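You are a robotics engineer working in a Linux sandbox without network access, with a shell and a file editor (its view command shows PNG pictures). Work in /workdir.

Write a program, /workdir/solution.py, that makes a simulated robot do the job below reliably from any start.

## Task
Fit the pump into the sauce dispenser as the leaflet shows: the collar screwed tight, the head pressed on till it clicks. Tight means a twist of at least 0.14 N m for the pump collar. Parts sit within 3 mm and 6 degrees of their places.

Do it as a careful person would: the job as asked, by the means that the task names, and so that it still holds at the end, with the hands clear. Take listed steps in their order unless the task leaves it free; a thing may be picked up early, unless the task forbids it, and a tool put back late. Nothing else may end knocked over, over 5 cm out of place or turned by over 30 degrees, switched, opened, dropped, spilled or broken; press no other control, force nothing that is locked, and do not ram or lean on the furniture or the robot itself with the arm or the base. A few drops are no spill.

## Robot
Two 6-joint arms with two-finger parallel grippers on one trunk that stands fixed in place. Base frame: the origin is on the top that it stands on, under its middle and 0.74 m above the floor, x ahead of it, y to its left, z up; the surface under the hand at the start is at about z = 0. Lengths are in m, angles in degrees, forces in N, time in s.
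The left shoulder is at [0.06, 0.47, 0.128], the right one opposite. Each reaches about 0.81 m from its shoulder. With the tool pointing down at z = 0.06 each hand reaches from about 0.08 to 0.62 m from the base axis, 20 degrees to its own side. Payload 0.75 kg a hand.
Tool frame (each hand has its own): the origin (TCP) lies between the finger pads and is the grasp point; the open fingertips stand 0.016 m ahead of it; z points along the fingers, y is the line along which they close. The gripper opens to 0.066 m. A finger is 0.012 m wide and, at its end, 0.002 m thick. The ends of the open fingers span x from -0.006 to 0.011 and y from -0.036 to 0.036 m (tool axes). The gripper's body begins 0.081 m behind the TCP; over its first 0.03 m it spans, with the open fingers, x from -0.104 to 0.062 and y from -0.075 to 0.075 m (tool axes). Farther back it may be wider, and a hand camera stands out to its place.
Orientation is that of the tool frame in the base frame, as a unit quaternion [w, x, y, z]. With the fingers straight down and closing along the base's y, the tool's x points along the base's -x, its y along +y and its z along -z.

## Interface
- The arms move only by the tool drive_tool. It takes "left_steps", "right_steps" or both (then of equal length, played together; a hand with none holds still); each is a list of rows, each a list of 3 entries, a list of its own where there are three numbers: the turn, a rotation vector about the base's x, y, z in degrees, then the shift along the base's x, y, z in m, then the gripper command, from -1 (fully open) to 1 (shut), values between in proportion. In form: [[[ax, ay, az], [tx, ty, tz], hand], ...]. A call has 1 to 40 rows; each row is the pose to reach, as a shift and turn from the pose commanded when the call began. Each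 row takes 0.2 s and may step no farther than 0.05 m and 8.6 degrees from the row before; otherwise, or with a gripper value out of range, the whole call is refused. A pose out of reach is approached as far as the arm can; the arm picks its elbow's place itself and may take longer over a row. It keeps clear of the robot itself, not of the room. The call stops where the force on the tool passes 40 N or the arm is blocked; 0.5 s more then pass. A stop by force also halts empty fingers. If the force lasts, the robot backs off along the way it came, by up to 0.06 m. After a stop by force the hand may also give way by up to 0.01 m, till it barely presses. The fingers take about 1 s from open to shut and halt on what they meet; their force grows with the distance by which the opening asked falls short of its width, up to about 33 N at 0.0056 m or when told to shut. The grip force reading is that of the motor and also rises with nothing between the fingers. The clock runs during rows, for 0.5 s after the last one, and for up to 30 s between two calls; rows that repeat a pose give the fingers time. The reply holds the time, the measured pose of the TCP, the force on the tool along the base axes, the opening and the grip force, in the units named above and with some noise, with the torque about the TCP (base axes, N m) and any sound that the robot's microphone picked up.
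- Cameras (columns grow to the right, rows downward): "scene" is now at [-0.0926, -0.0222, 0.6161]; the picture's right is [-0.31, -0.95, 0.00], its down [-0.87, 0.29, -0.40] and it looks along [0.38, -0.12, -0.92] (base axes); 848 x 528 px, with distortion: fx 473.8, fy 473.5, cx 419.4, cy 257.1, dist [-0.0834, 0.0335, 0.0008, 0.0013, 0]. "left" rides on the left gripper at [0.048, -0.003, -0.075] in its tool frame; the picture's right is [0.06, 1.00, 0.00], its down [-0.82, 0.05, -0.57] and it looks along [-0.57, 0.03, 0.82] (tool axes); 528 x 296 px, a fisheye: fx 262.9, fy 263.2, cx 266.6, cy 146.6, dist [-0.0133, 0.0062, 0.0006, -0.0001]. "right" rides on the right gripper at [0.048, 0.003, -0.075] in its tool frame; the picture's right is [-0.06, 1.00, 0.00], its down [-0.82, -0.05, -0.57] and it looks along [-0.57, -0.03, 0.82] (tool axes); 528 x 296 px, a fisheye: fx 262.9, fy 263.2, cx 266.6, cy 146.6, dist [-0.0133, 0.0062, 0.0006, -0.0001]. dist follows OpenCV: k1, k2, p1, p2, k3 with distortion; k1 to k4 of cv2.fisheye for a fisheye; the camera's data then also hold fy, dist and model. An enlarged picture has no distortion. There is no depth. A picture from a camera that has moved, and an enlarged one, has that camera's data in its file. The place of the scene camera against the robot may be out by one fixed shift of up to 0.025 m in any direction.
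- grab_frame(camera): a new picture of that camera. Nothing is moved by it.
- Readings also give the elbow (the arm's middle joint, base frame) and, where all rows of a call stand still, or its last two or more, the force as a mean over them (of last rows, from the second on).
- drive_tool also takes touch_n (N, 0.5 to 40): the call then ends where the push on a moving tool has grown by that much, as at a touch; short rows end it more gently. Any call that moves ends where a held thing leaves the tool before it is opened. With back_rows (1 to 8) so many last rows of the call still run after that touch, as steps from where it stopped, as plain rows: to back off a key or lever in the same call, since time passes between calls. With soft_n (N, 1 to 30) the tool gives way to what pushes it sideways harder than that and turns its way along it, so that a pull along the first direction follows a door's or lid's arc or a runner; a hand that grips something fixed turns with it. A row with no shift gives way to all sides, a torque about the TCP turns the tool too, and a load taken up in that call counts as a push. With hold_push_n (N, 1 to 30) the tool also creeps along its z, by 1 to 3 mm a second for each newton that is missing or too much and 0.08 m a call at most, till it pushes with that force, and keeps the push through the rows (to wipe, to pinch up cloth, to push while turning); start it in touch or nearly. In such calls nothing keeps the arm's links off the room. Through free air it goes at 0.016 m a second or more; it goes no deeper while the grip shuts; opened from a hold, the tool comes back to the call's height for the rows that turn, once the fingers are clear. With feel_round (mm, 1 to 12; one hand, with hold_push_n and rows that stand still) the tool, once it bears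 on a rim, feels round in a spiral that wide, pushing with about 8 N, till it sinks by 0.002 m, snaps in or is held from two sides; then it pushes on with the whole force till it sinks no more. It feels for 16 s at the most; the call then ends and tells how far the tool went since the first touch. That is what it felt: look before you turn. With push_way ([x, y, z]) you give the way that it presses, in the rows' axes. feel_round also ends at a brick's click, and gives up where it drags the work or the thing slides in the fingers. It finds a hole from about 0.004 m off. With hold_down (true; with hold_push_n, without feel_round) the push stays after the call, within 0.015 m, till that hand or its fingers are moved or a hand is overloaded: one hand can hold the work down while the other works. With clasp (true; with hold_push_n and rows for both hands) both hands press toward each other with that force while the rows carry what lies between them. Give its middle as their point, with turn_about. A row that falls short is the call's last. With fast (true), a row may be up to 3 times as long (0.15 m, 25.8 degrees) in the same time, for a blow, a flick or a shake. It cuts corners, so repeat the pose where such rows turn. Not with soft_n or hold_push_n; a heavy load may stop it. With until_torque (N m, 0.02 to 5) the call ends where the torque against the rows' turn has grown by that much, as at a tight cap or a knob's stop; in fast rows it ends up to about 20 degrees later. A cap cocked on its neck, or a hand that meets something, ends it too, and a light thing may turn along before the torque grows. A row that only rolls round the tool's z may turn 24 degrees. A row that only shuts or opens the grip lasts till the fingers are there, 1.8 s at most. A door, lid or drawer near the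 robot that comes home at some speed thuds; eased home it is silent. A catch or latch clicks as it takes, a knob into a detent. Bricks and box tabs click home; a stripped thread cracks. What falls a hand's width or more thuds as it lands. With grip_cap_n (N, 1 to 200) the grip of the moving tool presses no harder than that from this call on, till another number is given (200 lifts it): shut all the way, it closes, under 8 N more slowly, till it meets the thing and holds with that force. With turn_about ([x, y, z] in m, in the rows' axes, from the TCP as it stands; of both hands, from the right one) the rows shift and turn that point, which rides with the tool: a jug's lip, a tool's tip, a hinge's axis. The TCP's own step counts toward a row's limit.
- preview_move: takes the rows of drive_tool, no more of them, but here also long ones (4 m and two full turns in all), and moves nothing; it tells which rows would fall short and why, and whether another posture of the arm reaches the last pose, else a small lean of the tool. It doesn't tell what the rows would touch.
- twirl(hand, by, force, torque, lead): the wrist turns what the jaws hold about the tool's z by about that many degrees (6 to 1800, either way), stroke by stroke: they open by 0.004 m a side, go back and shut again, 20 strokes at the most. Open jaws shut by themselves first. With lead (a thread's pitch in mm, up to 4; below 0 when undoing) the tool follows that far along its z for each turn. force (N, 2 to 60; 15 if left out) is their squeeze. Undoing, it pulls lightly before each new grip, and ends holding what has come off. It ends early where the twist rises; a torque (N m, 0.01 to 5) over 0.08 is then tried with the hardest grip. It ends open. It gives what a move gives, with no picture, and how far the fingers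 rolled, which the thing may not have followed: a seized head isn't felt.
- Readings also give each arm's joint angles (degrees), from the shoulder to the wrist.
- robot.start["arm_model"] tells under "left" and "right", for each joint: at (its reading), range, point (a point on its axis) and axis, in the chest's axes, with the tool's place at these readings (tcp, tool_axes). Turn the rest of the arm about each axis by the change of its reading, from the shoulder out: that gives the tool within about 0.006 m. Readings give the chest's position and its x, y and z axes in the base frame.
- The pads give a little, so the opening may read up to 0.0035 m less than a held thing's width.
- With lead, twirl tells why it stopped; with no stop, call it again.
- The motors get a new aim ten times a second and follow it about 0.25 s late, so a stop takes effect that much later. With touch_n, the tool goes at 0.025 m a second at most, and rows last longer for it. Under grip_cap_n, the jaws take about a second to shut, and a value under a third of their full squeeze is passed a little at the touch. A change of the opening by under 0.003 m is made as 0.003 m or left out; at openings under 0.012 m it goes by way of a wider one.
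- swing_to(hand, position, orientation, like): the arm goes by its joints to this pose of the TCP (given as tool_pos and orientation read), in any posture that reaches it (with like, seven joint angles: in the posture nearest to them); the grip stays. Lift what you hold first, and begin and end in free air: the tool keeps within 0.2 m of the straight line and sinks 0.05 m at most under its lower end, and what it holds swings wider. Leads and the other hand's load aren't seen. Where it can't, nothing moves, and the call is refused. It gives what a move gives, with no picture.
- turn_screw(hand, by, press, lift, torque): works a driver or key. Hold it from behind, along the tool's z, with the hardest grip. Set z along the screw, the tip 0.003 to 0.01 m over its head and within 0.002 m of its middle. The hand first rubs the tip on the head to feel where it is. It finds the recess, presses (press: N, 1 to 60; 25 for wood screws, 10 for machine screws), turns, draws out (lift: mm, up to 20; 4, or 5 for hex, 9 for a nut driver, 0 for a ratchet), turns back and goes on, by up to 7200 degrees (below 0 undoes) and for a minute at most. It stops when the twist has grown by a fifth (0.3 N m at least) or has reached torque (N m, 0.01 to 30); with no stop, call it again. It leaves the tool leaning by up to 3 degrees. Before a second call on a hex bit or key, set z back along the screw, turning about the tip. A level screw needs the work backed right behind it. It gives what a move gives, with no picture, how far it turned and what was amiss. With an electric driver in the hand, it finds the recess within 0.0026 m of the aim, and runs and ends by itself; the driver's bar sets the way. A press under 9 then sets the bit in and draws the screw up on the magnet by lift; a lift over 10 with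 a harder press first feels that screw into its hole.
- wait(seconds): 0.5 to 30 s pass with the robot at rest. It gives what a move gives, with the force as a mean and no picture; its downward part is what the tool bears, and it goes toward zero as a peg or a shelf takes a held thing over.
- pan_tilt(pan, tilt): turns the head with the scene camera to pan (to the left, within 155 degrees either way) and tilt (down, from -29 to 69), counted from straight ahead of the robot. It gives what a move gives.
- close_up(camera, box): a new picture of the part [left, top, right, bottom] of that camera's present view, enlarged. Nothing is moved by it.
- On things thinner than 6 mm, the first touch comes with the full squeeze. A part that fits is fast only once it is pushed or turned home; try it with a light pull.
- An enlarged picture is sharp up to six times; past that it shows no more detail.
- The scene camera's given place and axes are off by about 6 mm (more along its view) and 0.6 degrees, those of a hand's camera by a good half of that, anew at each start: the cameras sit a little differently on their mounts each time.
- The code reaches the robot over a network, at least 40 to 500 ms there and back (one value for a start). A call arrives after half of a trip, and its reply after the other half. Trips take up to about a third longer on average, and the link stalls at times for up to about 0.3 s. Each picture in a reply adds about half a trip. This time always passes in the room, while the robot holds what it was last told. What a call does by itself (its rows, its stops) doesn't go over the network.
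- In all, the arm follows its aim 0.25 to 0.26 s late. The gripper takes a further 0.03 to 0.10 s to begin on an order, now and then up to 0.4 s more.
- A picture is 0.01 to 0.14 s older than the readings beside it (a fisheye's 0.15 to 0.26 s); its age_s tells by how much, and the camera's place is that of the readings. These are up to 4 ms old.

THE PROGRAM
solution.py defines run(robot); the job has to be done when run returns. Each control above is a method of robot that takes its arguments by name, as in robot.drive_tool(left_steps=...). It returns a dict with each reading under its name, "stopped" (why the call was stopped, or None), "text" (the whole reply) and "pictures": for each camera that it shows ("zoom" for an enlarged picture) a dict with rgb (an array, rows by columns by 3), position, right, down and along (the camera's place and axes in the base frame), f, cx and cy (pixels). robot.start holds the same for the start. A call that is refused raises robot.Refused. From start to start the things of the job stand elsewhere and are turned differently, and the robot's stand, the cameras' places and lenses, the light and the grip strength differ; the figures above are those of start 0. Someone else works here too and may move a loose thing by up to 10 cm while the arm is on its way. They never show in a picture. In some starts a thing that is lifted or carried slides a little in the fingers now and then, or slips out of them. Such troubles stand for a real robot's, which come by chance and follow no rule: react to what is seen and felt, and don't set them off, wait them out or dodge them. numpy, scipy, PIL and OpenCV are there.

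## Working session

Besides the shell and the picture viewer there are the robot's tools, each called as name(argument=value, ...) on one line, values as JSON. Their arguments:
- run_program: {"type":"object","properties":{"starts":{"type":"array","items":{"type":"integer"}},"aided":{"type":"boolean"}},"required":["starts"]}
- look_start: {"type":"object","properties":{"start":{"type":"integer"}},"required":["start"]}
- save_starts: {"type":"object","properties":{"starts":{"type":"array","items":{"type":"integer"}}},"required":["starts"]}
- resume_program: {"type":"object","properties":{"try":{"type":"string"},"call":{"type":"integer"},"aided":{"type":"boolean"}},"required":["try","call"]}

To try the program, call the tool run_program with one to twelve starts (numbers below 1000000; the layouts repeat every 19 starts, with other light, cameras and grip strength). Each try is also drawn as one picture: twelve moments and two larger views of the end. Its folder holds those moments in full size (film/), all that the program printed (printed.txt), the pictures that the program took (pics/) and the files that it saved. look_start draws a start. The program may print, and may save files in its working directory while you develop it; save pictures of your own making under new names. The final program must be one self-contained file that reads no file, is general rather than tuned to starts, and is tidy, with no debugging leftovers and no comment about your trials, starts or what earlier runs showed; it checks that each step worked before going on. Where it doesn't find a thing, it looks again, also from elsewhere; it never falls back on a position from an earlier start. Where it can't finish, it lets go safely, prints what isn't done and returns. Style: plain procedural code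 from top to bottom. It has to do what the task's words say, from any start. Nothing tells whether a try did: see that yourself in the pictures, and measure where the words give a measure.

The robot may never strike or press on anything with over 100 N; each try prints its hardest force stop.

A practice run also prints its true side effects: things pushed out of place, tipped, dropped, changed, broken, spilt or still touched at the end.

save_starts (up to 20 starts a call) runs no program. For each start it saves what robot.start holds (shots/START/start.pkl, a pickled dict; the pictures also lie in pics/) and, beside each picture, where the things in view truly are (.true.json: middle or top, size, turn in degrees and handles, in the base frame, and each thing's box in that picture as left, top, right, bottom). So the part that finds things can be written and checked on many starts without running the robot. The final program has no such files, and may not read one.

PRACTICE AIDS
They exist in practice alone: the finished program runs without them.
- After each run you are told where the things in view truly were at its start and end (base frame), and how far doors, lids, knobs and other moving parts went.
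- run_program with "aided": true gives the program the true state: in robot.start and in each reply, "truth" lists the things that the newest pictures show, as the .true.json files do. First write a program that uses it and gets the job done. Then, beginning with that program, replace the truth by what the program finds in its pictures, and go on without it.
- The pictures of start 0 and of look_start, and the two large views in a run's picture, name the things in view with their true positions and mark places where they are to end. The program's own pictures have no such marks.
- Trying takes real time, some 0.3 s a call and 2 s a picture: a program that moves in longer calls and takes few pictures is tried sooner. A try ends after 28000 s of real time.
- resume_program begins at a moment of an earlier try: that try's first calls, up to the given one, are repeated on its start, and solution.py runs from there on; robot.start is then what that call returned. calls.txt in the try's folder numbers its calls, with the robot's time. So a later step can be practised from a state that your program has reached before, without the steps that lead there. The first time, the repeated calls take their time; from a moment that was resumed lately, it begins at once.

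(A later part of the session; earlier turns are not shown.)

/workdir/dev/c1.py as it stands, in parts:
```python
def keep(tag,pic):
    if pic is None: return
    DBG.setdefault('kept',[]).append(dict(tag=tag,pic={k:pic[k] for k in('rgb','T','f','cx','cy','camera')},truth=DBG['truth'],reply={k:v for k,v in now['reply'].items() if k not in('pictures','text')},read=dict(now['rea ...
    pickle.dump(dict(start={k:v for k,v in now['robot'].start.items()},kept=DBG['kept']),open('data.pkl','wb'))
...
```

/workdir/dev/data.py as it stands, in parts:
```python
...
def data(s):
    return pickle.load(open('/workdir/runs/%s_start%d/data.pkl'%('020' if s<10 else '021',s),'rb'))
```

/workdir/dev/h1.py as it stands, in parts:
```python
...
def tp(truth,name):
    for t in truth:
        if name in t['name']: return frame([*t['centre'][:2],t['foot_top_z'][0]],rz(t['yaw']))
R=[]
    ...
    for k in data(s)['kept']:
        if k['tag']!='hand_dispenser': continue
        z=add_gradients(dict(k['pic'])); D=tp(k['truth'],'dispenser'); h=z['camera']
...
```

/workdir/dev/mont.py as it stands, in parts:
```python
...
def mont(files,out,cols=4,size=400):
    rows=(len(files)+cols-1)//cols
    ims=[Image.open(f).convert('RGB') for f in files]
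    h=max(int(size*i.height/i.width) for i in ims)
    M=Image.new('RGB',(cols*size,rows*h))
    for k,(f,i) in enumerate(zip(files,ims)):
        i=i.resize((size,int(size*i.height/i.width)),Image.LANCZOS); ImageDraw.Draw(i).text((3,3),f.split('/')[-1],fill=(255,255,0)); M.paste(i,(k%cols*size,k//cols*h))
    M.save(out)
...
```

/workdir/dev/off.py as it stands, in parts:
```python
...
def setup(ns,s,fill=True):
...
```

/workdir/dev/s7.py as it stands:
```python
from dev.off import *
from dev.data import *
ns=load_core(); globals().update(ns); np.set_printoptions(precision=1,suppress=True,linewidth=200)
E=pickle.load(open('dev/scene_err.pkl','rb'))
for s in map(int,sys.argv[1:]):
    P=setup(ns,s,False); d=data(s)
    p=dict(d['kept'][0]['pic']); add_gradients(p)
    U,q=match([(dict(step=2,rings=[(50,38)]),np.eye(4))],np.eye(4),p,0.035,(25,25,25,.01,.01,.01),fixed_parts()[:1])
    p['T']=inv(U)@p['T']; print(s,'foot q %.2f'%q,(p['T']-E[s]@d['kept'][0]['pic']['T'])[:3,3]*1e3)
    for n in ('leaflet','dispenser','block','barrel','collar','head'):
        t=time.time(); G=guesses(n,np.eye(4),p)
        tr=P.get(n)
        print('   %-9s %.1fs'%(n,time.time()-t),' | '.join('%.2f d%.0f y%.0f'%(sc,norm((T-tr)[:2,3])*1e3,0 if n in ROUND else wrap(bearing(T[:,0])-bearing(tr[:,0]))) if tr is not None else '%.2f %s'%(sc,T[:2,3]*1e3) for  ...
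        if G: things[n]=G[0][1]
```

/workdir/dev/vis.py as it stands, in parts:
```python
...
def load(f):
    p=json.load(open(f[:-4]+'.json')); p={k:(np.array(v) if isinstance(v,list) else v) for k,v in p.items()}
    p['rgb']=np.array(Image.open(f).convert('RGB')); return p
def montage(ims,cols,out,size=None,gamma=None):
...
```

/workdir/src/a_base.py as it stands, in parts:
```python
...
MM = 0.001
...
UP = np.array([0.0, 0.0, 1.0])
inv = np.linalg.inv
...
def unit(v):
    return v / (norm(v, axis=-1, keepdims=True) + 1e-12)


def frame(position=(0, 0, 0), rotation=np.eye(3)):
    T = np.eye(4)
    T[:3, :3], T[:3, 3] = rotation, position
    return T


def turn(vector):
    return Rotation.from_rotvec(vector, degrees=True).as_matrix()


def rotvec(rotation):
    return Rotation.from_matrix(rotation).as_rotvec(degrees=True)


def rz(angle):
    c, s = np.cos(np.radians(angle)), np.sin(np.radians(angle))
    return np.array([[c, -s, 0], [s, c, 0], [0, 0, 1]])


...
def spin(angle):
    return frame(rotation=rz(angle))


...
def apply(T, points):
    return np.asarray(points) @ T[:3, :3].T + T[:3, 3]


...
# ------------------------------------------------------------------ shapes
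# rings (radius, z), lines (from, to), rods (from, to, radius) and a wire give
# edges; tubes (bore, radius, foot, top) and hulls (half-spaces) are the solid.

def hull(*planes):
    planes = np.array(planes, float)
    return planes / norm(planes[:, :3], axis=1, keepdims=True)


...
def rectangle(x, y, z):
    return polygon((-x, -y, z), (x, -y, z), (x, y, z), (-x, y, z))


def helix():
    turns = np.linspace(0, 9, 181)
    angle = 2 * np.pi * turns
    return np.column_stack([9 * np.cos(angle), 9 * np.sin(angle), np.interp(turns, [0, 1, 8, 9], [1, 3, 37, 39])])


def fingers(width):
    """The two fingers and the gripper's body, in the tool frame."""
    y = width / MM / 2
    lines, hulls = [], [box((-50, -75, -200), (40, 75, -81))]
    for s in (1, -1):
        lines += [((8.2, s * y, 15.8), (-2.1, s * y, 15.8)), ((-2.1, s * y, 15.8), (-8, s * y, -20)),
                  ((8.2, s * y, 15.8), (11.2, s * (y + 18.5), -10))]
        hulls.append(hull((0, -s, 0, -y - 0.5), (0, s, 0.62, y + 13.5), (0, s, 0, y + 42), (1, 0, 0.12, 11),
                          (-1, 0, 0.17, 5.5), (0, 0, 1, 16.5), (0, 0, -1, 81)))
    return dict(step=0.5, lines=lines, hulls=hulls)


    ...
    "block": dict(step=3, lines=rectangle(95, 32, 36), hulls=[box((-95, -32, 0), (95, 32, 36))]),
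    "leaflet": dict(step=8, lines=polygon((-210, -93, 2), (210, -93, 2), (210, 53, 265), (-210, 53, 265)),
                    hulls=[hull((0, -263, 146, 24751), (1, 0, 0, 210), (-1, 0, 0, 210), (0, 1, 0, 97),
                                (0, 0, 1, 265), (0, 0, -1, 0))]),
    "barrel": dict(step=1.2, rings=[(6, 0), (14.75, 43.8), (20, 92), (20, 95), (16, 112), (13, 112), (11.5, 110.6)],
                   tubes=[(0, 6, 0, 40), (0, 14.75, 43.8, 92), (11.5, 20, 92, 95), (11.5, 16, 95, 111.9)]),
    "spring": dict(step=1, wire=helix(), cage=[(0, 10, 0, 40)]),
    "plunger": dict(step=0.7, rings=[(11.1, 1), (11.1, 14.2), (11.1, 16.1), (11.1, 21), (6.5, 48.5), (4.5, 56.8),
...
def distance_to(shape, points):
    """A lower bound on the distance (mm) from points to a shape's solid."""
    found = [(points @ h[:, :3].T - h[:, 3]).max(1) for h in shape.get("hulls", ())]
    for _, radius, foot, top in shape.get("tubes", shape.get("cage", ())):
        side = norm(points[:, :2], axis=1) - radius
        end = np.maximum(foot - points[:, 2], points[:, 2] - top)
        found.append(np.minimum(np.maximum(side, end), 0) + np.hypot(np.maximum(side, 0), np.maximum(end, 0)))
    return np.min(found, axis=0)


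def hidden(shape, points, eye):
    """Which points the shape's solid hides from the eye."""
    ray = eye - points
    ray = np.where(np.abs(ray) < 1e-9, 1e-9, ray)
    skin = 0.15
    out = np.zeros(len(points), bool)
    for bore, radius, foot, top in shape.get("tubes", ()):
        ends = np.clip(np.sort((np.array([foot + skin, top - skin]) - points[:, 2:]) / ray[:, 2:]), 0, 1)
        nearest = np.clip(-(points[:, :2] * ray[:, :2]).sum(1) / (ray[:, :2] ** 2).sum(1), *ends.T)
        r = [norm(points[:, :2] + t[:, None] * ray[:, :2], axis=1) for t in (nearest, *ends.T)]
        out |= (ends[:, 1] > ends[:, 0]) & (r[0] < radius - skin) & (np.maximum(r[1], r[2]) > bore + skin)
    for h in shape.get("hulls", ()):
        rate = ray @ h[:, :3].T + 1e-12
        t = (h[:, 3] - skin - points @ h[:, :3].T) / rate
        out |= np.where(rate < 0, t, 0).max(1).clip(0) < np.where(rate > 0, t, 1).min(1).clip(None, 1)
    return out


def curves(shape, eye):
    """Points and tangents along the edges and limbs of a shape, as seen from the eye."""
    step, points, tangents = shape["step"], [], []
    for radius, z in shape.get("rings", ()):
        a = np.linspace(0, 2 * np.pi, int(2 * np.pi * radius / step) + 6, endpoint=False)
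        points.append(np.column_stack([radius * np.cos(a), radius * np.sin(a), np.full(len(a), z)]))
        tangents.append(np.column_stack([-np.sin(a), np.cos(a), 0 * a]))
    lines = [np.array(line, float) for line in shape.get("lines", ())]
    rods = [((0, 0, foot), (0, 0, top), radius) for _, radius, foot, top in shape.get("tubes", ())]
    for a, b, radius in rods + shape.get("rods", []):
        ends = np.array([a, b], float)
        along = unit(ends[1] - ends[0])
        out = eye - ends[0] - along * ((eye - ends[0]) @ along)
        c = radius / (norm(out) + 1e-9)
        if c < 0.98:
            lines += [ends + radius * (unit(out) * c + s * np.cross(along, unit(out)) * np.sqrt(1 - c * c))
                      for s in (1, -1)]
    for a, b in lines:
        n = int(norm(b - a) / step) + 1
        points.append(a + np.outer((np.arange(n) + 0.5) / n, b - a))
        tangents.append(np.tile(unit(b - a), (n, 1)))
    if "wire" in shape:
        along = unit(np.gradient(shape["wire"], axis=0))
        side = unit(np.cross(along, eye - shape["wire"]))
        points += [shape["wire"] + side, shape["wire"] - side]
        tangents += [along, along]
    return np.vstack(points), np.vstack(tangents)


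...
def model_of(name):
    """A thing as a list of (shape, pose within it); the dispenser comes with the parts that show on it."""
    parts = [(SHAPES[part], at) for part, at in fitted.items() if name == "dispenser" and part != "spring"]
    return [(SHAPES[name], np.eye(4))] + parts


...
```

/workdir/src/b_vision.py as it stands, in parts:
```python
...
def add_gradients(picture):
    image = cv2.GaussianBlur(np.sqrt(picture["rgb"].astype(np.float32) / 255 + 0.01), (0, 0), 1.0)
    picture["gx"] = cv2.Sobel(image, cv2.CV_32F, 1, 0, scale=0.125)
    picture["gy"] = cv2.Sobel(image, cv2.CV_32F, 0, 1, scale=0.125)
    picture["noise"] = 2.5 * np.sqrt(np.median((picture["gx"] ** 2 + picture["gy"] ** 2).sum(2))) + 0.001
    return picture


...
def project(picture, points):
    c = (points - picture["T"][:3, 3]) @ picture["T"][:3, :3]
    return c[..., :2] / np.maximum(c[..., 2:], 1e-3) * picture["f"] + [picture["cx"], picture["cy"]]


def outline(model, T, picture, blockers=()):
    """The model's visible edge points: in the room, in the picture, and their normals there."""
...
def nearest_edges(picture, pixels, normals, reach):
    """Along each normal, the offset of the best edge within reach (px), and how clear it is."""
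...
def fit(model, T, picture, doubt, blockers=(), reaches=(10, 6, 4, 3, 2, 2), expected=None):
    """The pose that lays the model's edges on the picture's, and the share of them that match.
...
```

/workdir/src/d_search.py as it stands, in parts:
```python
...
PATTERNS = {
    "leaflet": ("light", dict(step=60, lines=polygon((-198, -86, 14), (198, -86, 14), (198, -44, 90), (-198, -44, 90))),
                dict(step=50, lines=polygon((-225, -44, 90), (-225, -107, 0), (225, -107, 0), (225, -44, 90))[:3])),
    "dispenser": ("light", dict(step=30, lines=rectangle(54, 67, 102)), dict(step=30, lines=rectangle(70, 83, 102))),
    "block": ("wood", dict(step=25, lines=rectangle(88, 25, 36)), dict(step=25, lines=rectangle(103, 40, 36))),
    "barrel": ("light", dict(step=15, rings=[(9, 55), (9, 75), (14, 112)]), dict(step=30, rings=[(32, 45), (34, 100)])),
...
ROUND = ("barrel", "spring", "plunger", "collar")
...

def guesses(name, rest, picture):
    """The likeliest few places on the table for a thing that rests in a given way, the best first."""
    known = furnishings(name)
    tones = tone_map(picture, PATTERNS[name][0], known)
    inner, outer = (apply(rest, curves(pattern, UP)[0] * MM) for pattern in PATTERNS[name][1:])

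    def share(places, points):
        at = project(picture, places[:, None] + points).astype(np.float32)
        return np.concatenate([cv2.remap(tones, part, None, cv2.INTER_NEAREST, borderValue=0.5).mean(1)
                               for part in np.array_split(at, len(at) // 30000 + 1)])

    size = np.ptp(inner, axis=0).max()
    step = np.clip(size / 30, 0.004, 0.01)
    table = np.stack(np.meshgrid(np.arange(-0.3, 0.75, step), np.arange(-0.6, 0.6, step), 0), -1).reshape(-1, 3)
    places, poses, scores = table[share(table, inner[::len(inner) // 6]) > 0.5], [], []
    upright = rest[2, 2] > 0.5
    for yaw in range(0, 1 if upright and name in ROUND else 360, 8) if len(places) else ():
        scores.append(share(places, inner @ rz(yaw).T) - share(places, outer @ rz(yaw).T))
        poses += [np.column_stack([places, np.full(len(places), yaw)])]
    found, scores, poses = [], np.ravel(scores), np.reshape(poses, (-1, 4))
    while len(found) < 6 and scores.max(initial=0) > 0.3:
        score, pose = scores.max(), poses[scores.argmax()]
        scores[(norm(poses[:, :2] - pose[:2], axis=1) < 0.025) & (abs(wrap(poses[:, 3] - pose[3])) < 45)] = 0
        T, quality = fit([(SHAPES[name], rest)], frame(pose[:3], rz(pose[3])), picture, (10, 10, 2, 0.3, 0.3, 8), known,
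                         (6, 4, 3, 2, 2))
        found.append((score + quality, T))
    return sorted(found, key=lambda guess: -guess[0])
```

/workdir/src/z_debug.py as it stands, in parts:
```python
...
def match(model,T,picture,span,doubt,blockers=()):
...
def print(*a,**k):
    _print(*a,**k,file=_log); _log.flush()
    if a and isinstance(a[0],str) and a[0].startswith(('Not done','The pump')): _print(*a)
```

```bash
cd /workdir; python3 - <<'EOF'
from dev.mont import mont
mont(['runs/020_start4/ov_002_other.jpg','runs/020_start5/ov_002_other.jpg','runs/021_start16/ov_002_other.jpg','runs/020_start0/ov_002_other.jpg','runs/020_start4/ov_001_other.jpg','runs/021_start16/ov_001_other.jpg'],'pics/m.png',3,560)
EOF
grep -h "match#" runs/02[01]_*/printed.txt | cut -c1-90 | head -40
```

```text
  match#1 left other q 0.87 d [1.8, 0.5, -1.8] rot [0.3, -0.1, -0.2] t=0 (0.5s)
  match#2 right other q 0.90 d [0.7, -1.2, -3.7] rot [-0.1, 0.0, -0.1] t=0 (0.5s)
  match#1 left other q 0.85 d [-1.4, 1.7, -1.3] rot [0.2, -0.0, -0.1] t=0 (0.7s)
  match#2 right other q 0.82 d [3.3, 3.2, -1.0] rot [0.1, 0.0, -0.1] t=0 (0.5s)
  match#1 left other q 0.81 d [-2.9, -1.2, 2.8] rot [-0.1, 0.0, 0.1] t=0 (0.5s)
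  match#2 right other q 0.82 d [-1.2, -0.3, -2.3] rot [-0.1, 0.0, 0.1] t=0 (0.4s)
  match#1 left other q 0.83 d [-1.6, 0.1, -4.4] rot [0.1, -0.1, 0.0] t=0 (0.4s)
  match#2 right other q 0.89 d [-1.4, 1.9, 8.9] rot [-0.1, 0.2, 0.2] t=0 (0.3s)
  match#1 left other q 0.85 d [-1.9, -1.0, 0.1] rot [0.1, 0.0, -0.0] t=0 (0.5s)
  match#2 right other q 0.61 d [-8.4, 0.2, 2.4] rot [0.0, 0.0, -0.0] t=0 (0.8s)
  match#1 left other q 0.86 d [0.8, -0.2, -1.3] rot [0.0, 0.1, 0.2] t=0 (0.6s)
  match#2 right other q 0.58 d [-9.3, -1.0, 4.6] rot [0.1, 0.0, -0.1] t=0 (0.4s)
  match#1 left other q 0.81 d [-1.4, 0.9, 1.3] rot [0.2, -0.0, 0.0] t=0 (0.4s)
  match#2 right other q 0.79 d [3.1, -4.5, 0.3] rot [-0.1, 0.0, -0.1] t=0 (0.5s)
  match#1 left other q 0.83 d [0.3, -0.5, 0.9] rot [0.2, -0.1, 0.0] t=0 (0.5s)
  match#2 right other q 0.87 d [1.1, -1.1, -2.6] rot [0.1, -0.1, -0.4] t=0 (0.3s)
  match#1 left other q 0.79 d [-1.1, -2.2, 1.8] rot [0.0, -0.1, -0.3] t=0 (0.3s)
  match#2 right other q 0.72 d [-1.2, -3.1, -1.5] rot [-0.0, 0.0, -0.4] t=0 (0.5s)
  match#1 left other q 0.80 d [0.7, -2.8, -3.6] rot [-0.0, 0.0, -0.1] t=0 (0.5s)
  match#2 right other q 0.89 d [1.1, -0.7, -1.3] rot [-0.2, 0.0, -0.0] t=0 (0.4s)
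```

View /workdir/pics/m.png

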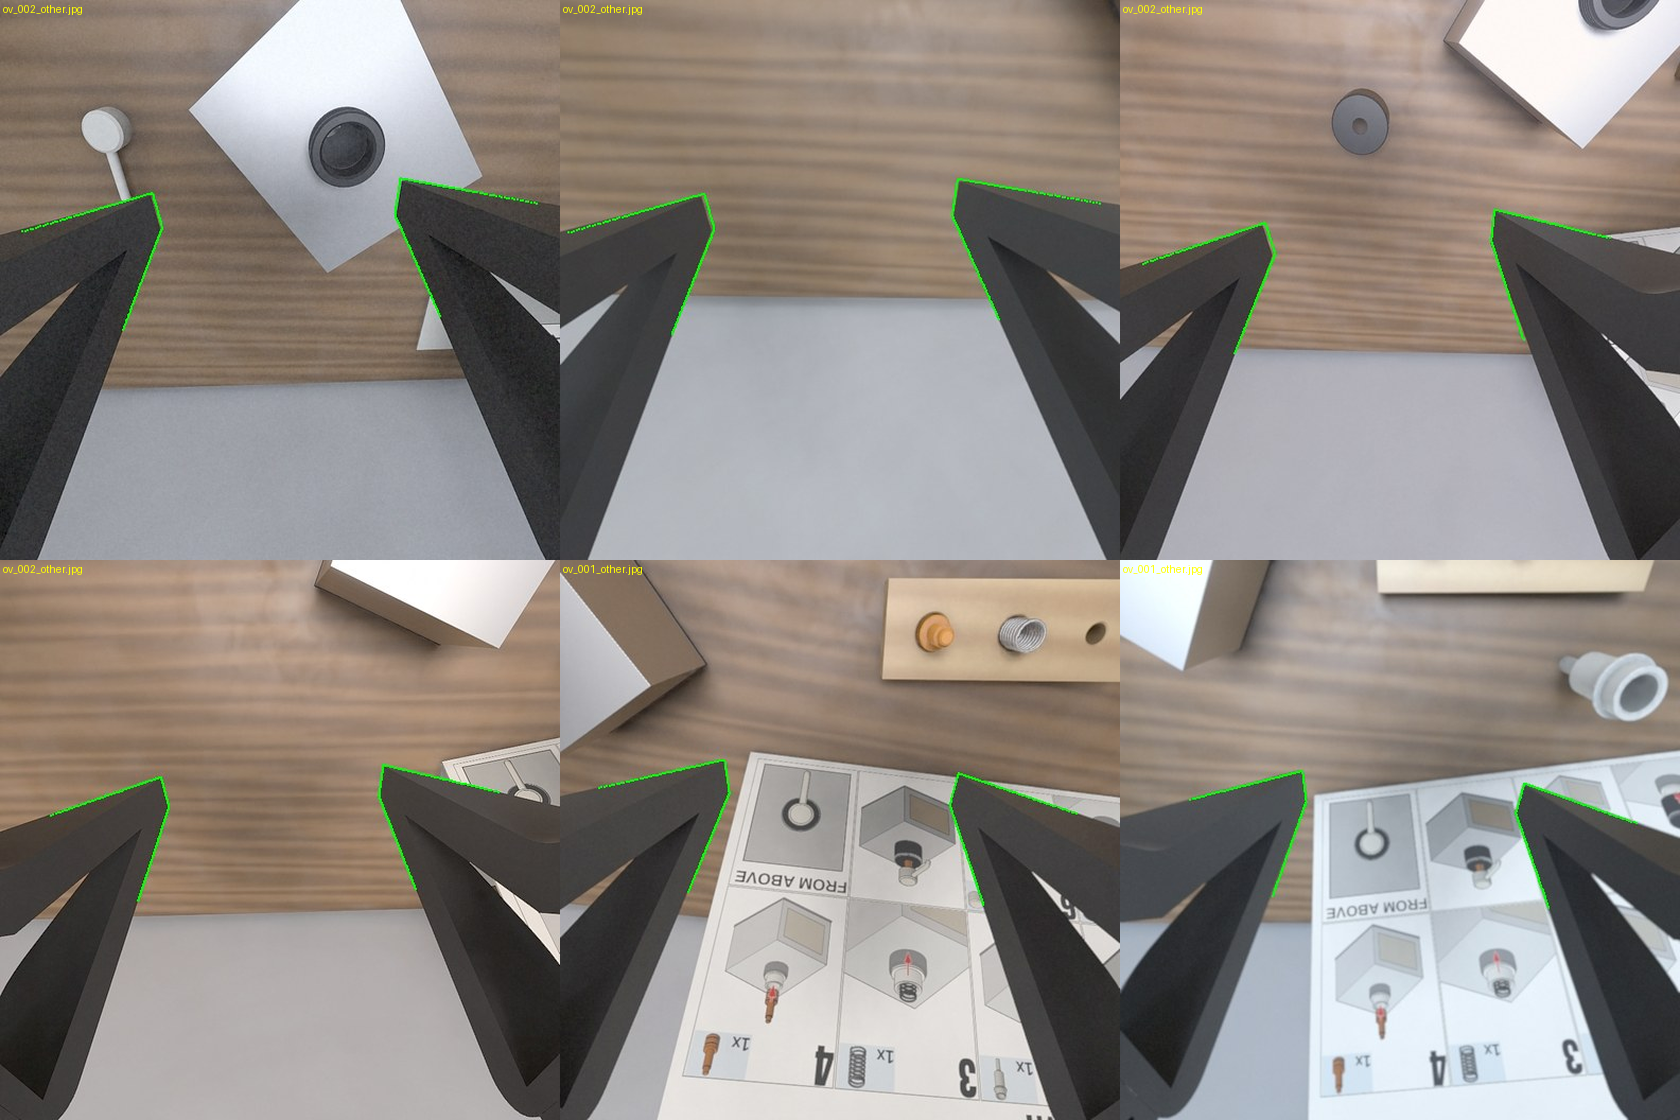

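```bash
cd /workdir; cat > dev/f1.py <<'EOF'
from dev.sp1 import *
from dev.data import data
from scipy.optimize import least_squares
recs=[]
for s in range(19):
    for n in (1,2):
        d,p=rec('%s_start%d'%('020' if s<10 else '021',s),n); recs.append([d,p,d['U']])
def lines(x,y=33):
    L=[]
    for s in (1,-1):
        L+=[((8.2,s*y,15.8),(-2.1,s*y,15.8)),((-2.1,s*y,15.8),(x[0],s*(y+x[1]),-20)),((x[4],s*(y+x[5]),15.8),(x[2],s*(y+x[3]),-10))]
    return np.array(L,float)
x=np.array([-8,0,11.2,18.5,8.2,0.])
for it in range(6):
    obs=[];qs=[]
    for r in recs:
        d,p,U=r; m=[(dict(step=0.5,lines=lines(x)),np.eye(4))]
        U,q=fit(m,U,p,d['doubt'],(),(6,4,3,2),d['T']); r[2]=U; qs.append(q)
        o=[]
        for k,l in enumerate(lines(x)):
            P,px,nn=outline([(dict(step=1,lines=[l]),np.eye(4))],U,p)
            if len(P)==0: continue
            off,cl=nearest_edges(p,px,nn,5 if it<3 else 3); o.append((k,(px+nn*off[:,None])[cl>0.5]))
        obs.append(o)
    print(it,x,'q mean %.3f min %.2f'%(np.mean(qs),min(qs)),np.sort(qs)[:5],flush=True)
    def res(v):
        L=lines(v[:6]); out=[]
        for i,(r,o) in enumerate(zip(recs,obs)):
            w=v[6+6*i:12+6*i]; U=r[2]@frame(w[:3]*1e-3,turn(w[3:])); e=inv(r[0]['T'])@U
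            for k,px in o:
                a,b=project(r[1],apply(U,L[k]*1e-3)); t=unit(b-a); out.append(((px-a)@[-t[1],t[0]])*0.5)
            out+= [e[:3,3]*1e3/4,rotvec(e[:3,:3])/0.25]
        return np.concatenate(out+[(v[:6]-[-8,0,11.2,18.5,8.2,0.])/[5,.1,10,10,.5,1]])
    x=least_squares(res,np.r_[x,np.zeros(6*len(recs))],loss='soft_l1',max_nfev=6).x[:6]
E=np.array([(inv(r[0]['T'])@r[2])[:3,3]*1e3 for r in recs]); print(E.mean(0),E.std(0))
EOF
time python3 -m dev.f1
```

```text
0 [-8.   0.  11.2 18.5  8.2  0. ] q mean 0.808 min 0.58 [0.58 0.61 0.63 0.73 0.73]
1 [-10.8    1.42  13.72  10.5    8.3   -0.05] q mean 0.887 min 0.80 [0.8  0.84 0.84 0.84 0.85]
2 [-10.89   1.47  13.82  10.18   8.29  -0.04] q mean 0.888 min 0.80 [0.8  0.84 0.84 0.85 0.85]
3 [-10.91   1.48  13.82  10.2    8.29  -0.06] q mean 0.888 min 0.80 [0.8  0.84 0.84 0.84 0.85]
4 [-10.89   1.47  13.8   10.25   8.29  -0.06] q mean 0.888 min 0.80 [0.8  0.84 0.84 0.84 0.84]
5 [-10.89   1.47  13.81  10.25   8.29  -0.06] q mean 0.888 min 0.80 [0.8  0.84 0.84 0.84 0.84]
[ 0.48 -0.77  0.18] [2.88 2.28 3.08]
real	1m8.126s
user	1m14.690s
sys	0m0.650s
```

```bash
cd /workdir; mkdir -p bak; cp -r src bak/src_0; python3 - <<'EOF'
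s=open('src/a_base.py').read()
a=s.index('def helix():'); b=s.index('def fingers(')
s=s[:a]+s[b:]
a=s.index('        lines += [((8.2'); b=s.index('    return dict(step=0.5')
s=s[:a]+'''        lines += [((8.2, s * y, 15.8), end) for end in ((-2.1, s * y, 15.8), (13.8, s * (y + 10.3), -10))]
        lines += [((-2.1, s * y, 15.8), (-10.9, s * (y + 1.5), -20))]
        hulls.append(hull((0, -s, 0, -y - 0.5), (0, s, 0.5, y + 11.5), (0, s, 0, y + 42), (1, 0, 0.21, 12.3),
                          (-1, 0, 0.24, 6.5), (0, 0, 1, 16.5), (0, 0, -1, 81)))
'''+s[b:]
s=s.replace('''dict(step=1, wire=helix(), cage=[(0, 10, 0, 40)]),''','''dict(step=1, grain=0.35, rings=[(9.6, 0.9), (9.6, 38.9), (8.2, 38.2)], tubes=[(8, 9.85, 2, 38)]),''')
s=s.replace('''shape.get("tubes", shape.get("cage", ()))''','''shape.get("tubes", ())''')
a=s.index('    if "wire" in shape:'); b=s.index('    return np.vstack(points), np.vstack(tangents)')
s=s[:a]+s[b:]
s=s.replace('''# rings (radius, z), lines (from, to), rods (from, to, radius) and a wire give
# edges; tubes (bore, radius, foot, top) and hulls (half-spaces) are the solid.''','''# rings (radius, z), lines (from, to) and rods (from, to, radius) give edges, sampled every
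# step; tubes (bore, radius, foot, top) and hulls (half-spaces) are the solid; grain is the
# finest detail that the shape is true to.''')
open('src/a_base.py','w').write(s)
EOF
cat > dev/s8.py <<'EOF'
from dev.sp1 import *
from dev.data import *
from dev.vis import montage
E=pickle.load(open('dev/scene_err.pkl','rb')); ims=[]
for s in (1,5,13,6,18,3):
    P=setup(ns,s,False); p=dict(data(s)['kept'][0]['pic']); p['T']=E[s]@p['T']
    g=np.stack(np.meshgrid(np.linspace(-0.25,0.25,800),np.linspace(0.32,-0.04,576)),-1)
    pts=g[...,:1]*[1,0,0]+g[...,1:]*unit(np.array([0,146,263.]))+[0,-0.093,0.002]
    im=cv2.remap(p['rgb'],project(p,apply(P['leaflet'],pts)).astype(np.float32),None,cv2.INTER_CUBIC)
    cv2.rectangle(im,(64,31),(736,512),(0,255,0)); ims.append(im)
montage(ims,2,'pics/m.png')
EOF
python3 -m dev.s8
```

```text
(no output)
```

View /workdir/pics/m.png

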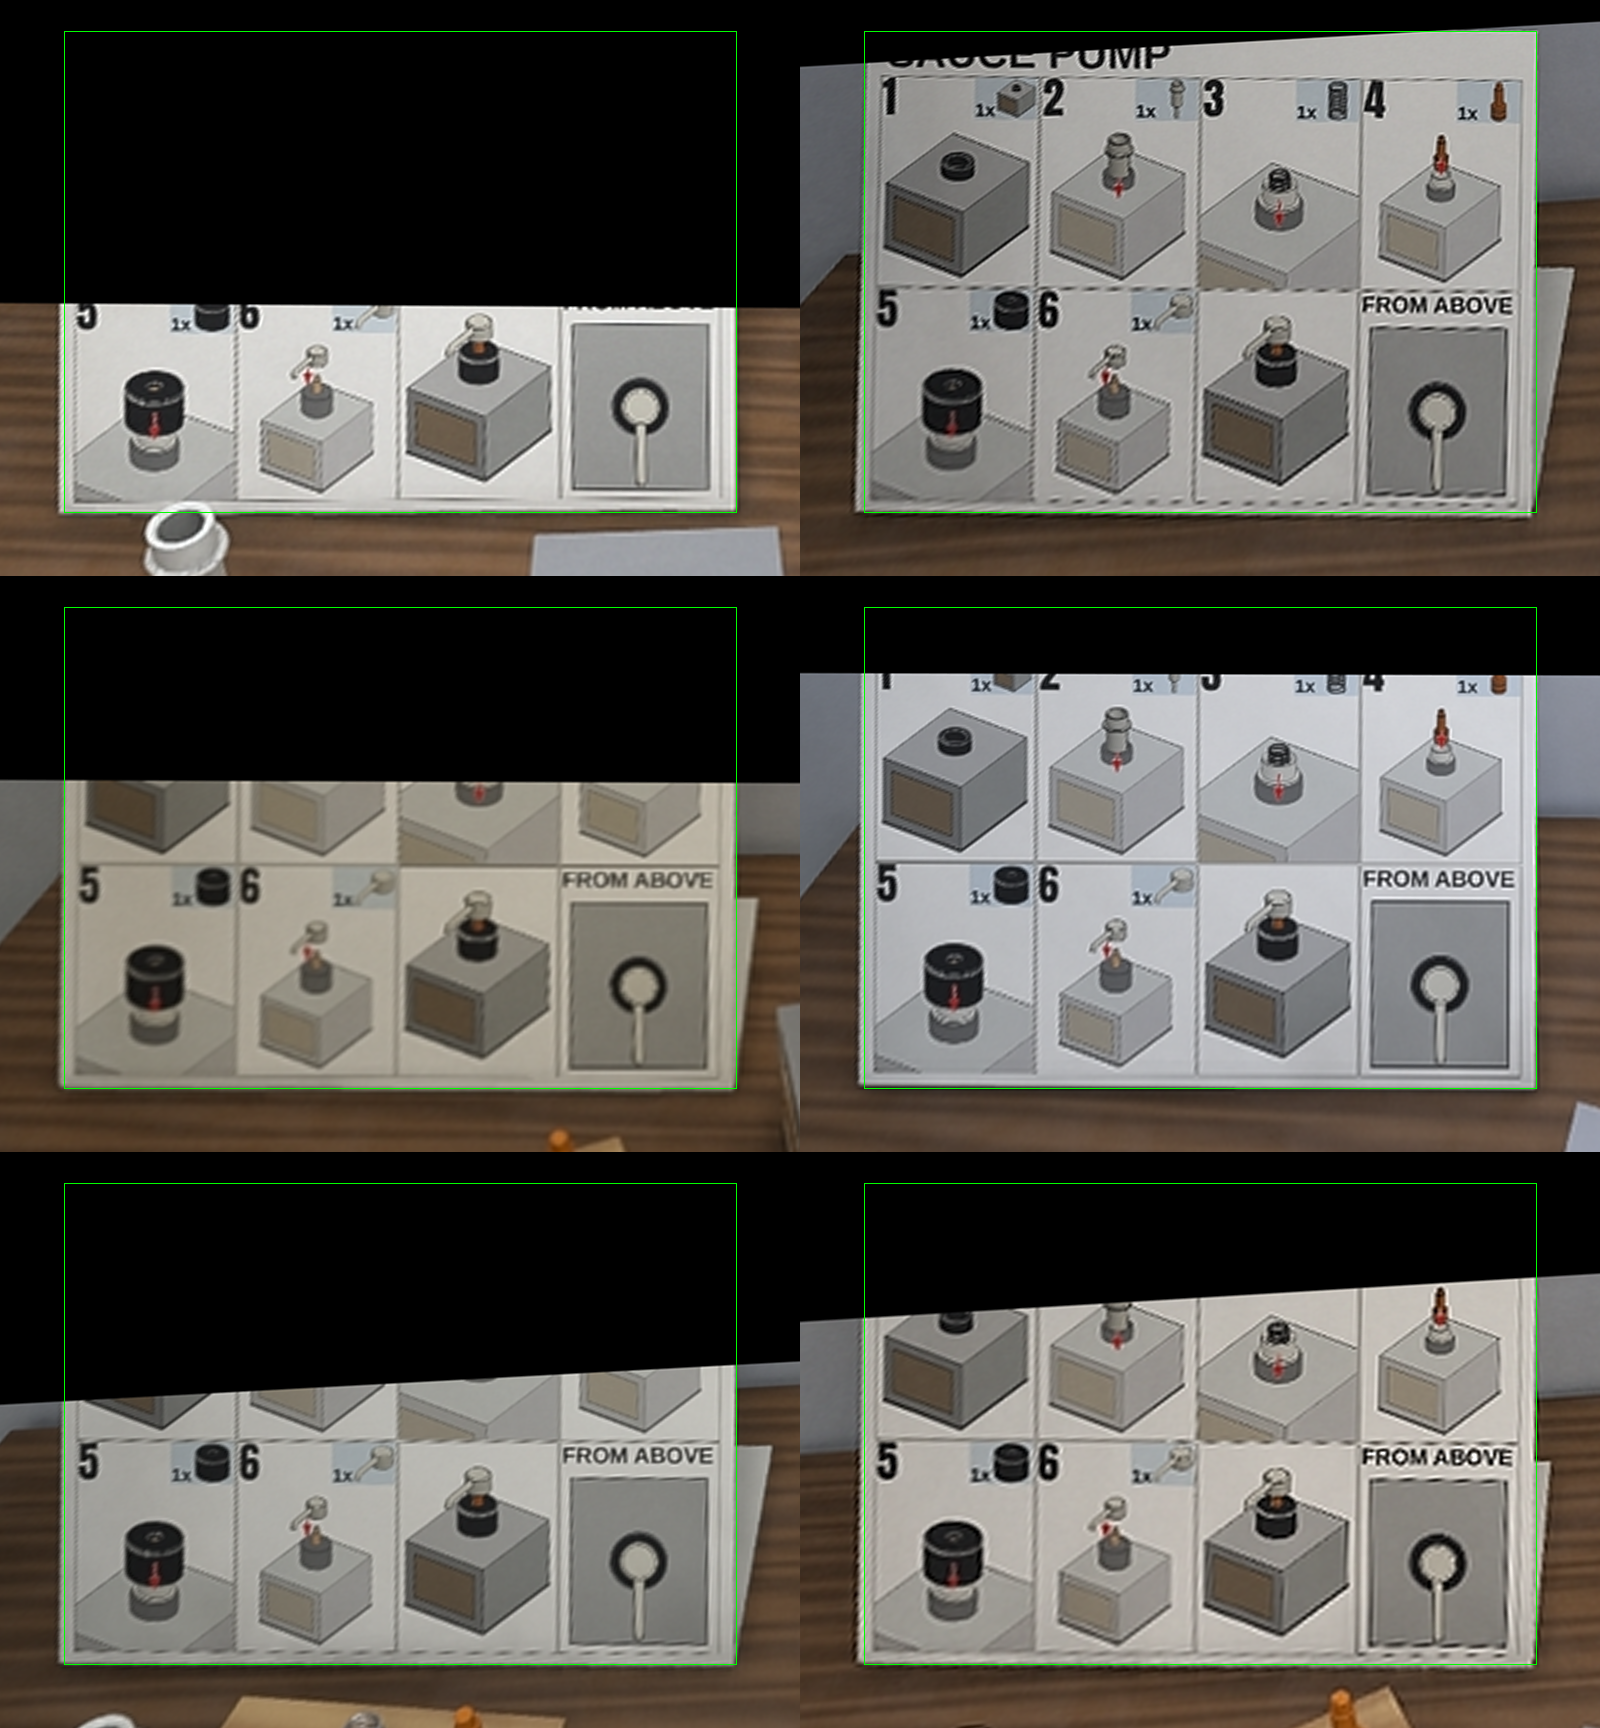

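```bash
cd /workdir; python3 - <<'EOF'
s=open('src/a_base.py').read()
a=s.index('    "leaflet": dict('); b=s.index('    "barrel": dict(')
s=s[:a]+'''    "leaflet": dict(step=8, grain=1.5,
                    lines=[((x, -93, 2), (x, 53, 265)) for x in (-211, -101, -1, 100, 210)]
                    + [((-210, y, z), (210, y, z)) for y, z in ((-93, 2), (-25, 124), (53, 265))],
                    hulls=[hull((0, -263, 146, 24751), (1, 0, 0, 210), (-1, 0, 0, 211), (0, 1, 0, 97),
                                (0, 0, 1, 265), (0, 0, -1, 0))]),
'''+s[b:]
open('src/a_base.py','w').write(s)
s=open('src/d_search.py').read()
s=s.replace('''    inner, outer = (apply(rest, curves(pattern, UP)[0] * MM) for pattern in PATTERNS[name][1:])

    def share(places, points):
        at = project(picture, places[:, None] + points).astype(np.float32)
        return np.concatenate([cv2.remap(tones, part, None, cv2.INTER_NEAREST, borderValue=0.5).mean(1)
                               for part in np.array_split(at, len(at) // 30000 + 1)])

    size = np.ptp(inner, axis=0).max()
    step = np.clip(size / 30, 0.004, 0.01)
''','''    inner, outer = (apply(rest, curves(pattern, UP)[0] * MM) for pattern in PATTERNS[name][1:])
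    middle = inner.mean(0) * [1, 1, 0]
    inner, outer = inner - middle, outer - middle
    step = np.clip(np.ptp(inner, axis=0).max() / 30, 0.004, 0.01)
''')
s=s.replace('''def guesses(''','''def tones_at(picture, tones, places, points):
    """The tone under each of the points, when they are shifted to each of the places."""
    at = project(picture, places[:, None] + points).astype(np.float32)
    return np.vstack([cv2.remap(tones, part, None, cv2.INTER_NEAREST, borderValue=0.5)
                      for part in np.array_split(at, len(at) // 30000 + 1)])


def guesses(''')
a=s.index('    places, poses, scores ='); b=s.index('    found, scores, poses =')
s=s[:a]+'''    places = table[(tones_at(picture, tones, table, inner[::len(inner) // 10]) == 1).mean(1) > 0.15]
    poses, scores = [], []
    for yaw in range(0, 1 if name in ROUND and rest[2, 2] > 0.5 else 360, 8) if len(places) else ():
        within, around = (tones_at(picture, tones, places, points @ rz(yaw).T).mean(1) for points in (inner, outer))
        scores.append(within - around)
        poses.append(np.column_stack([places - rz(yaw) @ middle, np.full(len(places), yaw)]))
'''+s[b:]
open('src/d_search.py','w').write(s)
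EOF
sed -i "s/for sc,T in G),flush/for sc,T in G[:4]),flush/" dev/s7.py
(python3 -m dev.s7 0 1 2 3 4 5 6 7 8 9 > /tmp/a.txt 2>&1 & python3 -m dev.s7 10 11 12 13 14 15 16 17 18 > /tmp/b.txt 2>&1; wait); cat /tmp/a.txt /tmp/b.txt > /tmp/c.txt; for n in leaflet block barrel head; do grep $n /tmp/c.txt; done
```

```text
   leaflet   0.4s 1.68 d2 y0 | 1.37 d2 y0 | 1.07 d15 y0 | 1.04 d95 y0
   leaflet   0.4s 1.61 d5 y1 | 1.04 d19 y1 | 0.97 d72 y1 | 0.77 d37 y-12
   leaflet   0.7s 1.19 d11 y3 | 1.09 d8 y-5 | 1.07 d690 y8 | 1.07 d747 y8
   leaflet   0.5s 1.65 d3 y-0 | 1.53 d2 y-0 | 1.03 d464 y98 | 1.02 d463 y98
   leaflet   0.5s 1.65 d3 y1 | 1.55 d4 y1 | 1.10 d733 y1 | 1.10 d705 y1
   leaflet   0.6s 1.58 d3 y-0 | 1.41 d3 y-0 | 0.97 d69 y-0 | 0.97 d39 y-0
   leaflet   0.6s 1.56 d4 y0 | 1.12 d801 y-2 | 1.02 d70 y-1 | 0.98 d437 y89
   leaflet   0.4s 1.53 d6 y1 | 0.93 d16 y-3 | 0.89 d91 y-5 | 0.88 d162 y-10
   leaflet   0.4s 1.19 d6 y0 | 1.05 d2 y-0 | 0.80 d107 y8 | 0.78 d36 y-17
   leaflet   0.6s 1.62 d2 y-0 | 1.13 d14 y-0 | 1.07 d8 y2 | 1.07 d100 y-0
   leaflet   0.4s 1.60 d2 y-0 | 1.03 d9 y-3 | 0.96 d85 y-0 | 0.88 d61 y3
   leaflet   0.6s 1.55 d5 y0 | 1.37 d4 y0 | 1.08 d94 y0 | 0.94 d45 y0
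   leaflet   0.6s 1.60 d3 y1 | 1.04 d525 y1 | 1.03 d729 y1 | 1.03 d757 y1
   leaflet   0.5s 1.60 d15 y1 | 1.14 d36 y-2 | 1.07 d422 y90 | 0.94 d91 y4
   leaflet   0.5s 1.40 d32 y0 | 1.18 d91 y1 | 1.04 d63 y0 | 1.02 d35 y1
   leaflet   0.5s 1.48 d1 y-0 | 1.14 d519 y2 | 1.09 d505 y2 | 1.07 d556 y2
   leaflet   0.5s 1.41 d5 y-0 | 1.36 d5 y2 | 0.96 d39 y-11 | 0.83 d62 y3
   leaflet   0.4s 1.62 d5 y-0 | 1.43 d5 y-0 | 1.07 d45 y-0 | 1.02 d35 y-0
   leaflet   0.4s 1.65 d2 y-0 | 1.10 d8 y2 | 0.97 d102 y-3 | 0.97 d175 y-56
   block     0.2s 1.91 d0 y180 | 1.91 d0 y-0 | 1.25 d41 y-0 | 1.25 d29 y180
   block     0.2s 1.80 d3 y-179 | 1.80 d3 y1 | 1.24 d40 y-179 | 1.22 d40 y1
   block     0.2s 1.83 d2 y180 | 1.79 d2 y-0 | 1.20 d30 y-0 | 1.20 d47 y-0
   block     0.2s 1.85 d2 y1 | 1.81 d2 y-179 | 1.25 d25 y1 | 1.19 d38 y-179
   block     0.2s 1.82 d2 y1 | 1.82 d2 y-179 | 1.18 d27 y1 | 1.18 d50 y1
   block     0.2s 1.94 d1 y0 | 1.93 d1 y-180 | 1.26 d32 y0 | 1.23 d42 y-180
   block     0.2s 1.89 d1 y179 | 1.89 d1 y-1 | 1.29 d31 y179 | 1.21 d48 y-1
   block     0.2s 1.83 d4 y-179 | 1.79 d4 y1 | 1.17 d53 y1 | 1.16 d50 y-179
   block     0.2s 1.90 d1 y-180 | 1.89 d1 y-0 | 1.27 d41 y-180 | 1.22 d28 y0
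   block     0.2s 1.91 d1 y179 | 1.91 d1 y-1 | 1.23 d32 y-1 | 1.23 d37 y179
   block     0.2s 1.85 d2 y-0 | 1.85 d2 y180 | 1.20 d43 y180 | 1.18 d44 y180
   block     0.2s 1.85 d2 y-0 | 1.84 d2 y-180 | 1.13 d50 y0 | 1.11 d59 y180
   block     0.2s 1.90 d1 y-180 | 1.90 d1 y0 | 1.22 d38 y-180 | 1.19 d48 y0
   block     0.2s 1.64 d8 y1 | 1.63 d8 y-179 | 1.14 d40 y1 | 1.09 d40 y-179
   block     0.2s 1.39 d28 y1 | 1.28 d28 y-179 | 0.93 d56 y-0 | 0.93 d43 y-179
   block     0.2s 1.73 d1 y180 | 1.68 d0 y-0 | 1.18 d48 y-0 | 1.14 d48 y180
   block     0.2s 1.67 d3 y-0 | 1.63 d3 y180 | 1.18 d51 y179 | 1.17 d51 y-1
   block     0.2s 1.88 d2 y1 | 1.88 d2 y-179 | 1.23 d41 y-179 | 1.14 d41 y1
   block     0.2s 1.84 d1 y-0 | 1.79 d1 y180 | 1.16 d23 y180 | 1.13 d51 y180
   barrel    0.3s 0.91 d12 y0 | 0.70 d429 y0 | 0.59 d314 y0 | 0.48 d16 y0
   barrel    0.3s 1.30 d3 y0 | 0.67 d692 y0 | 0.63 d553 y0 | 0.63 d704 y0
   barrel    0.3s 1.53 d0 y0 | 0.74 d333 y0 | 0.48 d514 y0 | 0.47 d23 y0
   barrel    0.3s 1.42 d1 y0 | 0.71 d677 y0 | 0.66 d25 y0 | 0.59 d372 y0
   barrel    0.3s 1.49 d1 y0 | 0.72 d368 y0 | 0.65 d269 y0 | 0.57 d163 y0
   barrel    0.3s 0.99 [ -69.2 -110.2] | 0.81 [-94.4  41.7] | 0.68 [341.9  70.9] | 0.58 [ 157.  -598.7]
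   barrel    0.3s 1.49 d1 y0 | 0.77 d367 y0 | 0.64 d356 y0 | 0.49 d402 y0
   barrel    0.3s 1.54 d4 y0 | 0.89 d481 y0 | 0.87 d576 y0 | 0.79 d723 y0
   barrel    0.3s 0.79 d22 y0 | 0.79 d524 y0 | 0.69 d668 y0 | 0.67 d378 y0
   barrel    0.3s 1.55 d1 y0 | 0.86 d240 y0 | 0.57 d184 y0 | 0.54 d233 y0
   barrel    0.3s 1.42 d2 y0 | 0.81 d271 y0 | 0.73 d475 y0 | 0.70 d314 y0
   barrel    0.3s 1.55 d1 y0 | 0.69 d388 y0 | 0.63 d350 y0 | 0.58 d473 y0
   barrel    0.3s 1.55 d2 y0 | 0.62 d404 y0 | 0.62 d238 y0 | 0.45 d148 y0
   barrel    0.3s 1.39 d2 y0 | 0.88 d380 y0 | 0.81 d413 y0 | 0.74 d21 y0
   barrel    0.3s 1.41 d18 y0 | 0.96 d306 y0 | 0.77 d440 y0 | 0.61 d287 y0
   barrel    0.3s 1.36 d1 y0 | 0.94 d396 y0 | 0.76 d424 y0 | 0.74 d521 y0
   barrel    0.2s 0.86 d22 y0 | 0.73 d483 y0 | 0.69 d687 y0 | 0.68 d569 y0
   barrel    0.3s 1.47 d3 y0 | 0.69 d304 y0 | 0.59 d28 y0 | 0.59 d413 y0
   barrel    0.3s 1.48 d1 y0 | 0.66 d26 y0 | 0.62 d511 y0 | 0.60 d335 y0
   head      0.9s 1.52 d2 y1 | 0.79 d73 y-180 | 0.78 d612 y102 | 0.69 d323 y134
   head      1.0s 1.60 d2 y2 | 0.87 d95 y-149 | 0.85 d162 y59 | 0.85 d548 y35
   head      1.6s 1.61 d2 y-1 | 0.73 d522 y-79 | 0.72 d569 y102 | 0.70 d50 y173
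   head      1.7s 1.50 d3 y4 | 0.97 d562 y-80 | 0.88 d581 y12 | 0.85 d16 y74
   head      1.3s 1.63 d4 y-2 | 1.04 d510 y-174 | 0.95 d572 y-7 | 0.88 d568 y-79
   head      2.1s 1.42 d2 y-0 | 1.04 d526 y56 | 0.94 d501 y56 | 0.86 d462 y-120
   head      2.0s 1.58 d3 y0 | 0.78 d830 y-128 | 0.73 d74 y157 | 0.72 d833 y-128
   head      1.4s 1.65 d4 y1 | 0.91 d447 y-155 | 0.89 d456 y-153 | 0.84 d432 y44
   head      1.2s 1.21 d19 y-0 | 1.01 d684 y-178 | 0.94 d631 y-176 | 0.92 d776 y19
   head      1.4s 1.61 d1 y-2 | 0.80 d230 y98 | 0.79 d236 y-149 | 0.74 d282 y5
   head      1.1s 1.60 d3 y1 | 0.80 d289 y62 | 0.80 d216 y130 | 0.77 d58 y170
   head      1.6s 1.65 d0 y-1 | 0.92 d459 y162 | 0.79 d431 y162 | 0.75 d403 y-14
   head      1.7s 1.61 d1 y1 | 0.80 d64 y-176 | 0.72 d43 y146 | 0.71 d12 y11
   head      1.9s 1.62 d3 y4 | 0.92 d16 y104 | 0.91 d430 y72 | 0.85 d963 y-143
   head      1.4s 1.47 d27 y-4 | 0.95 d9 y-90 | 0.93 d587 y139 | 0.86 d332 y-79
   head      1.5s 1.56 d2 y-0 | 1.06 d599 y36 | 1.01 d727 y28 | 0.94 d670 y-144
   head      1.5s 1.57 d3 y-3 | 0.93 d369 y124 | 0.88 d443 y-39 | 0.86 d467 y-73
   head      0.9s 1.54 d3 y2 | 0.81 d16 y84 | 0.79 d54 y153 | 0.75 d413 y75
   head      0.8s 1.56 d2 y2 | 0.97 d266 y-117 | 0.89 d16 y51 | 0.88 d482 y151
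```

```bash
cd /workdir; cat > dev/l1.py <<'EOF'
from dev.sp1 import *
from dev.data import *
from dev.vis import montage
def tp(truth,name):
    for t in truth:
        if name in t['name']: return frame([*t['centre'][:2],t['foot_top_z'][0]],rz(t['yaw']))
ims=[];keep=[]
for s in range(19):
    for k in data(s)['kept']:
        if k['tag'] not in('hand_dispenser','dispenser'): continue
        z=add_gradients(dict(k['pic'])); D=tp(k['truth'],'dispenser')
        U,q=match(model_of('dispenser'),D,z,0.04,(30,30,30,5,5,5) if k['tag'][0]=='h' else (30,30,30,1,1,1))
        for f in (0,180):
            e=apply(inv(U@spin(f)),z['T'][:3,3])-[0,-0.075,0.05]; c=-unit(e)[1]
            if c<0.08: continue
            g=np.stack(np.meshgrid(np.linspace(-62,62,124),-75,np.linspace(102,0,102)),-1)[0].transpose(1,0,2)*MM
            im=cv2.remap(z['rgb'],project(z,apply(U@spin(f),g)).astype(np.float32),None,cv2.INTER_LINEAR)
            keep.append((s,k['tag'],f,c,k['pic'],U@spin(f)))
            im=im.copy(); cv2.putText(im,'%d%s %d %.2f'%(s,k['tag'][0],f,c),(2,100),0,0.4,(0,255,0)); ims.append(im)
montage(ims,10,'pics/m.png'); pickle.dump(keep,open('dev/faces.pkl','wb'))
EOF
python3 -m dev.l1
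```

```text
(no output)
```

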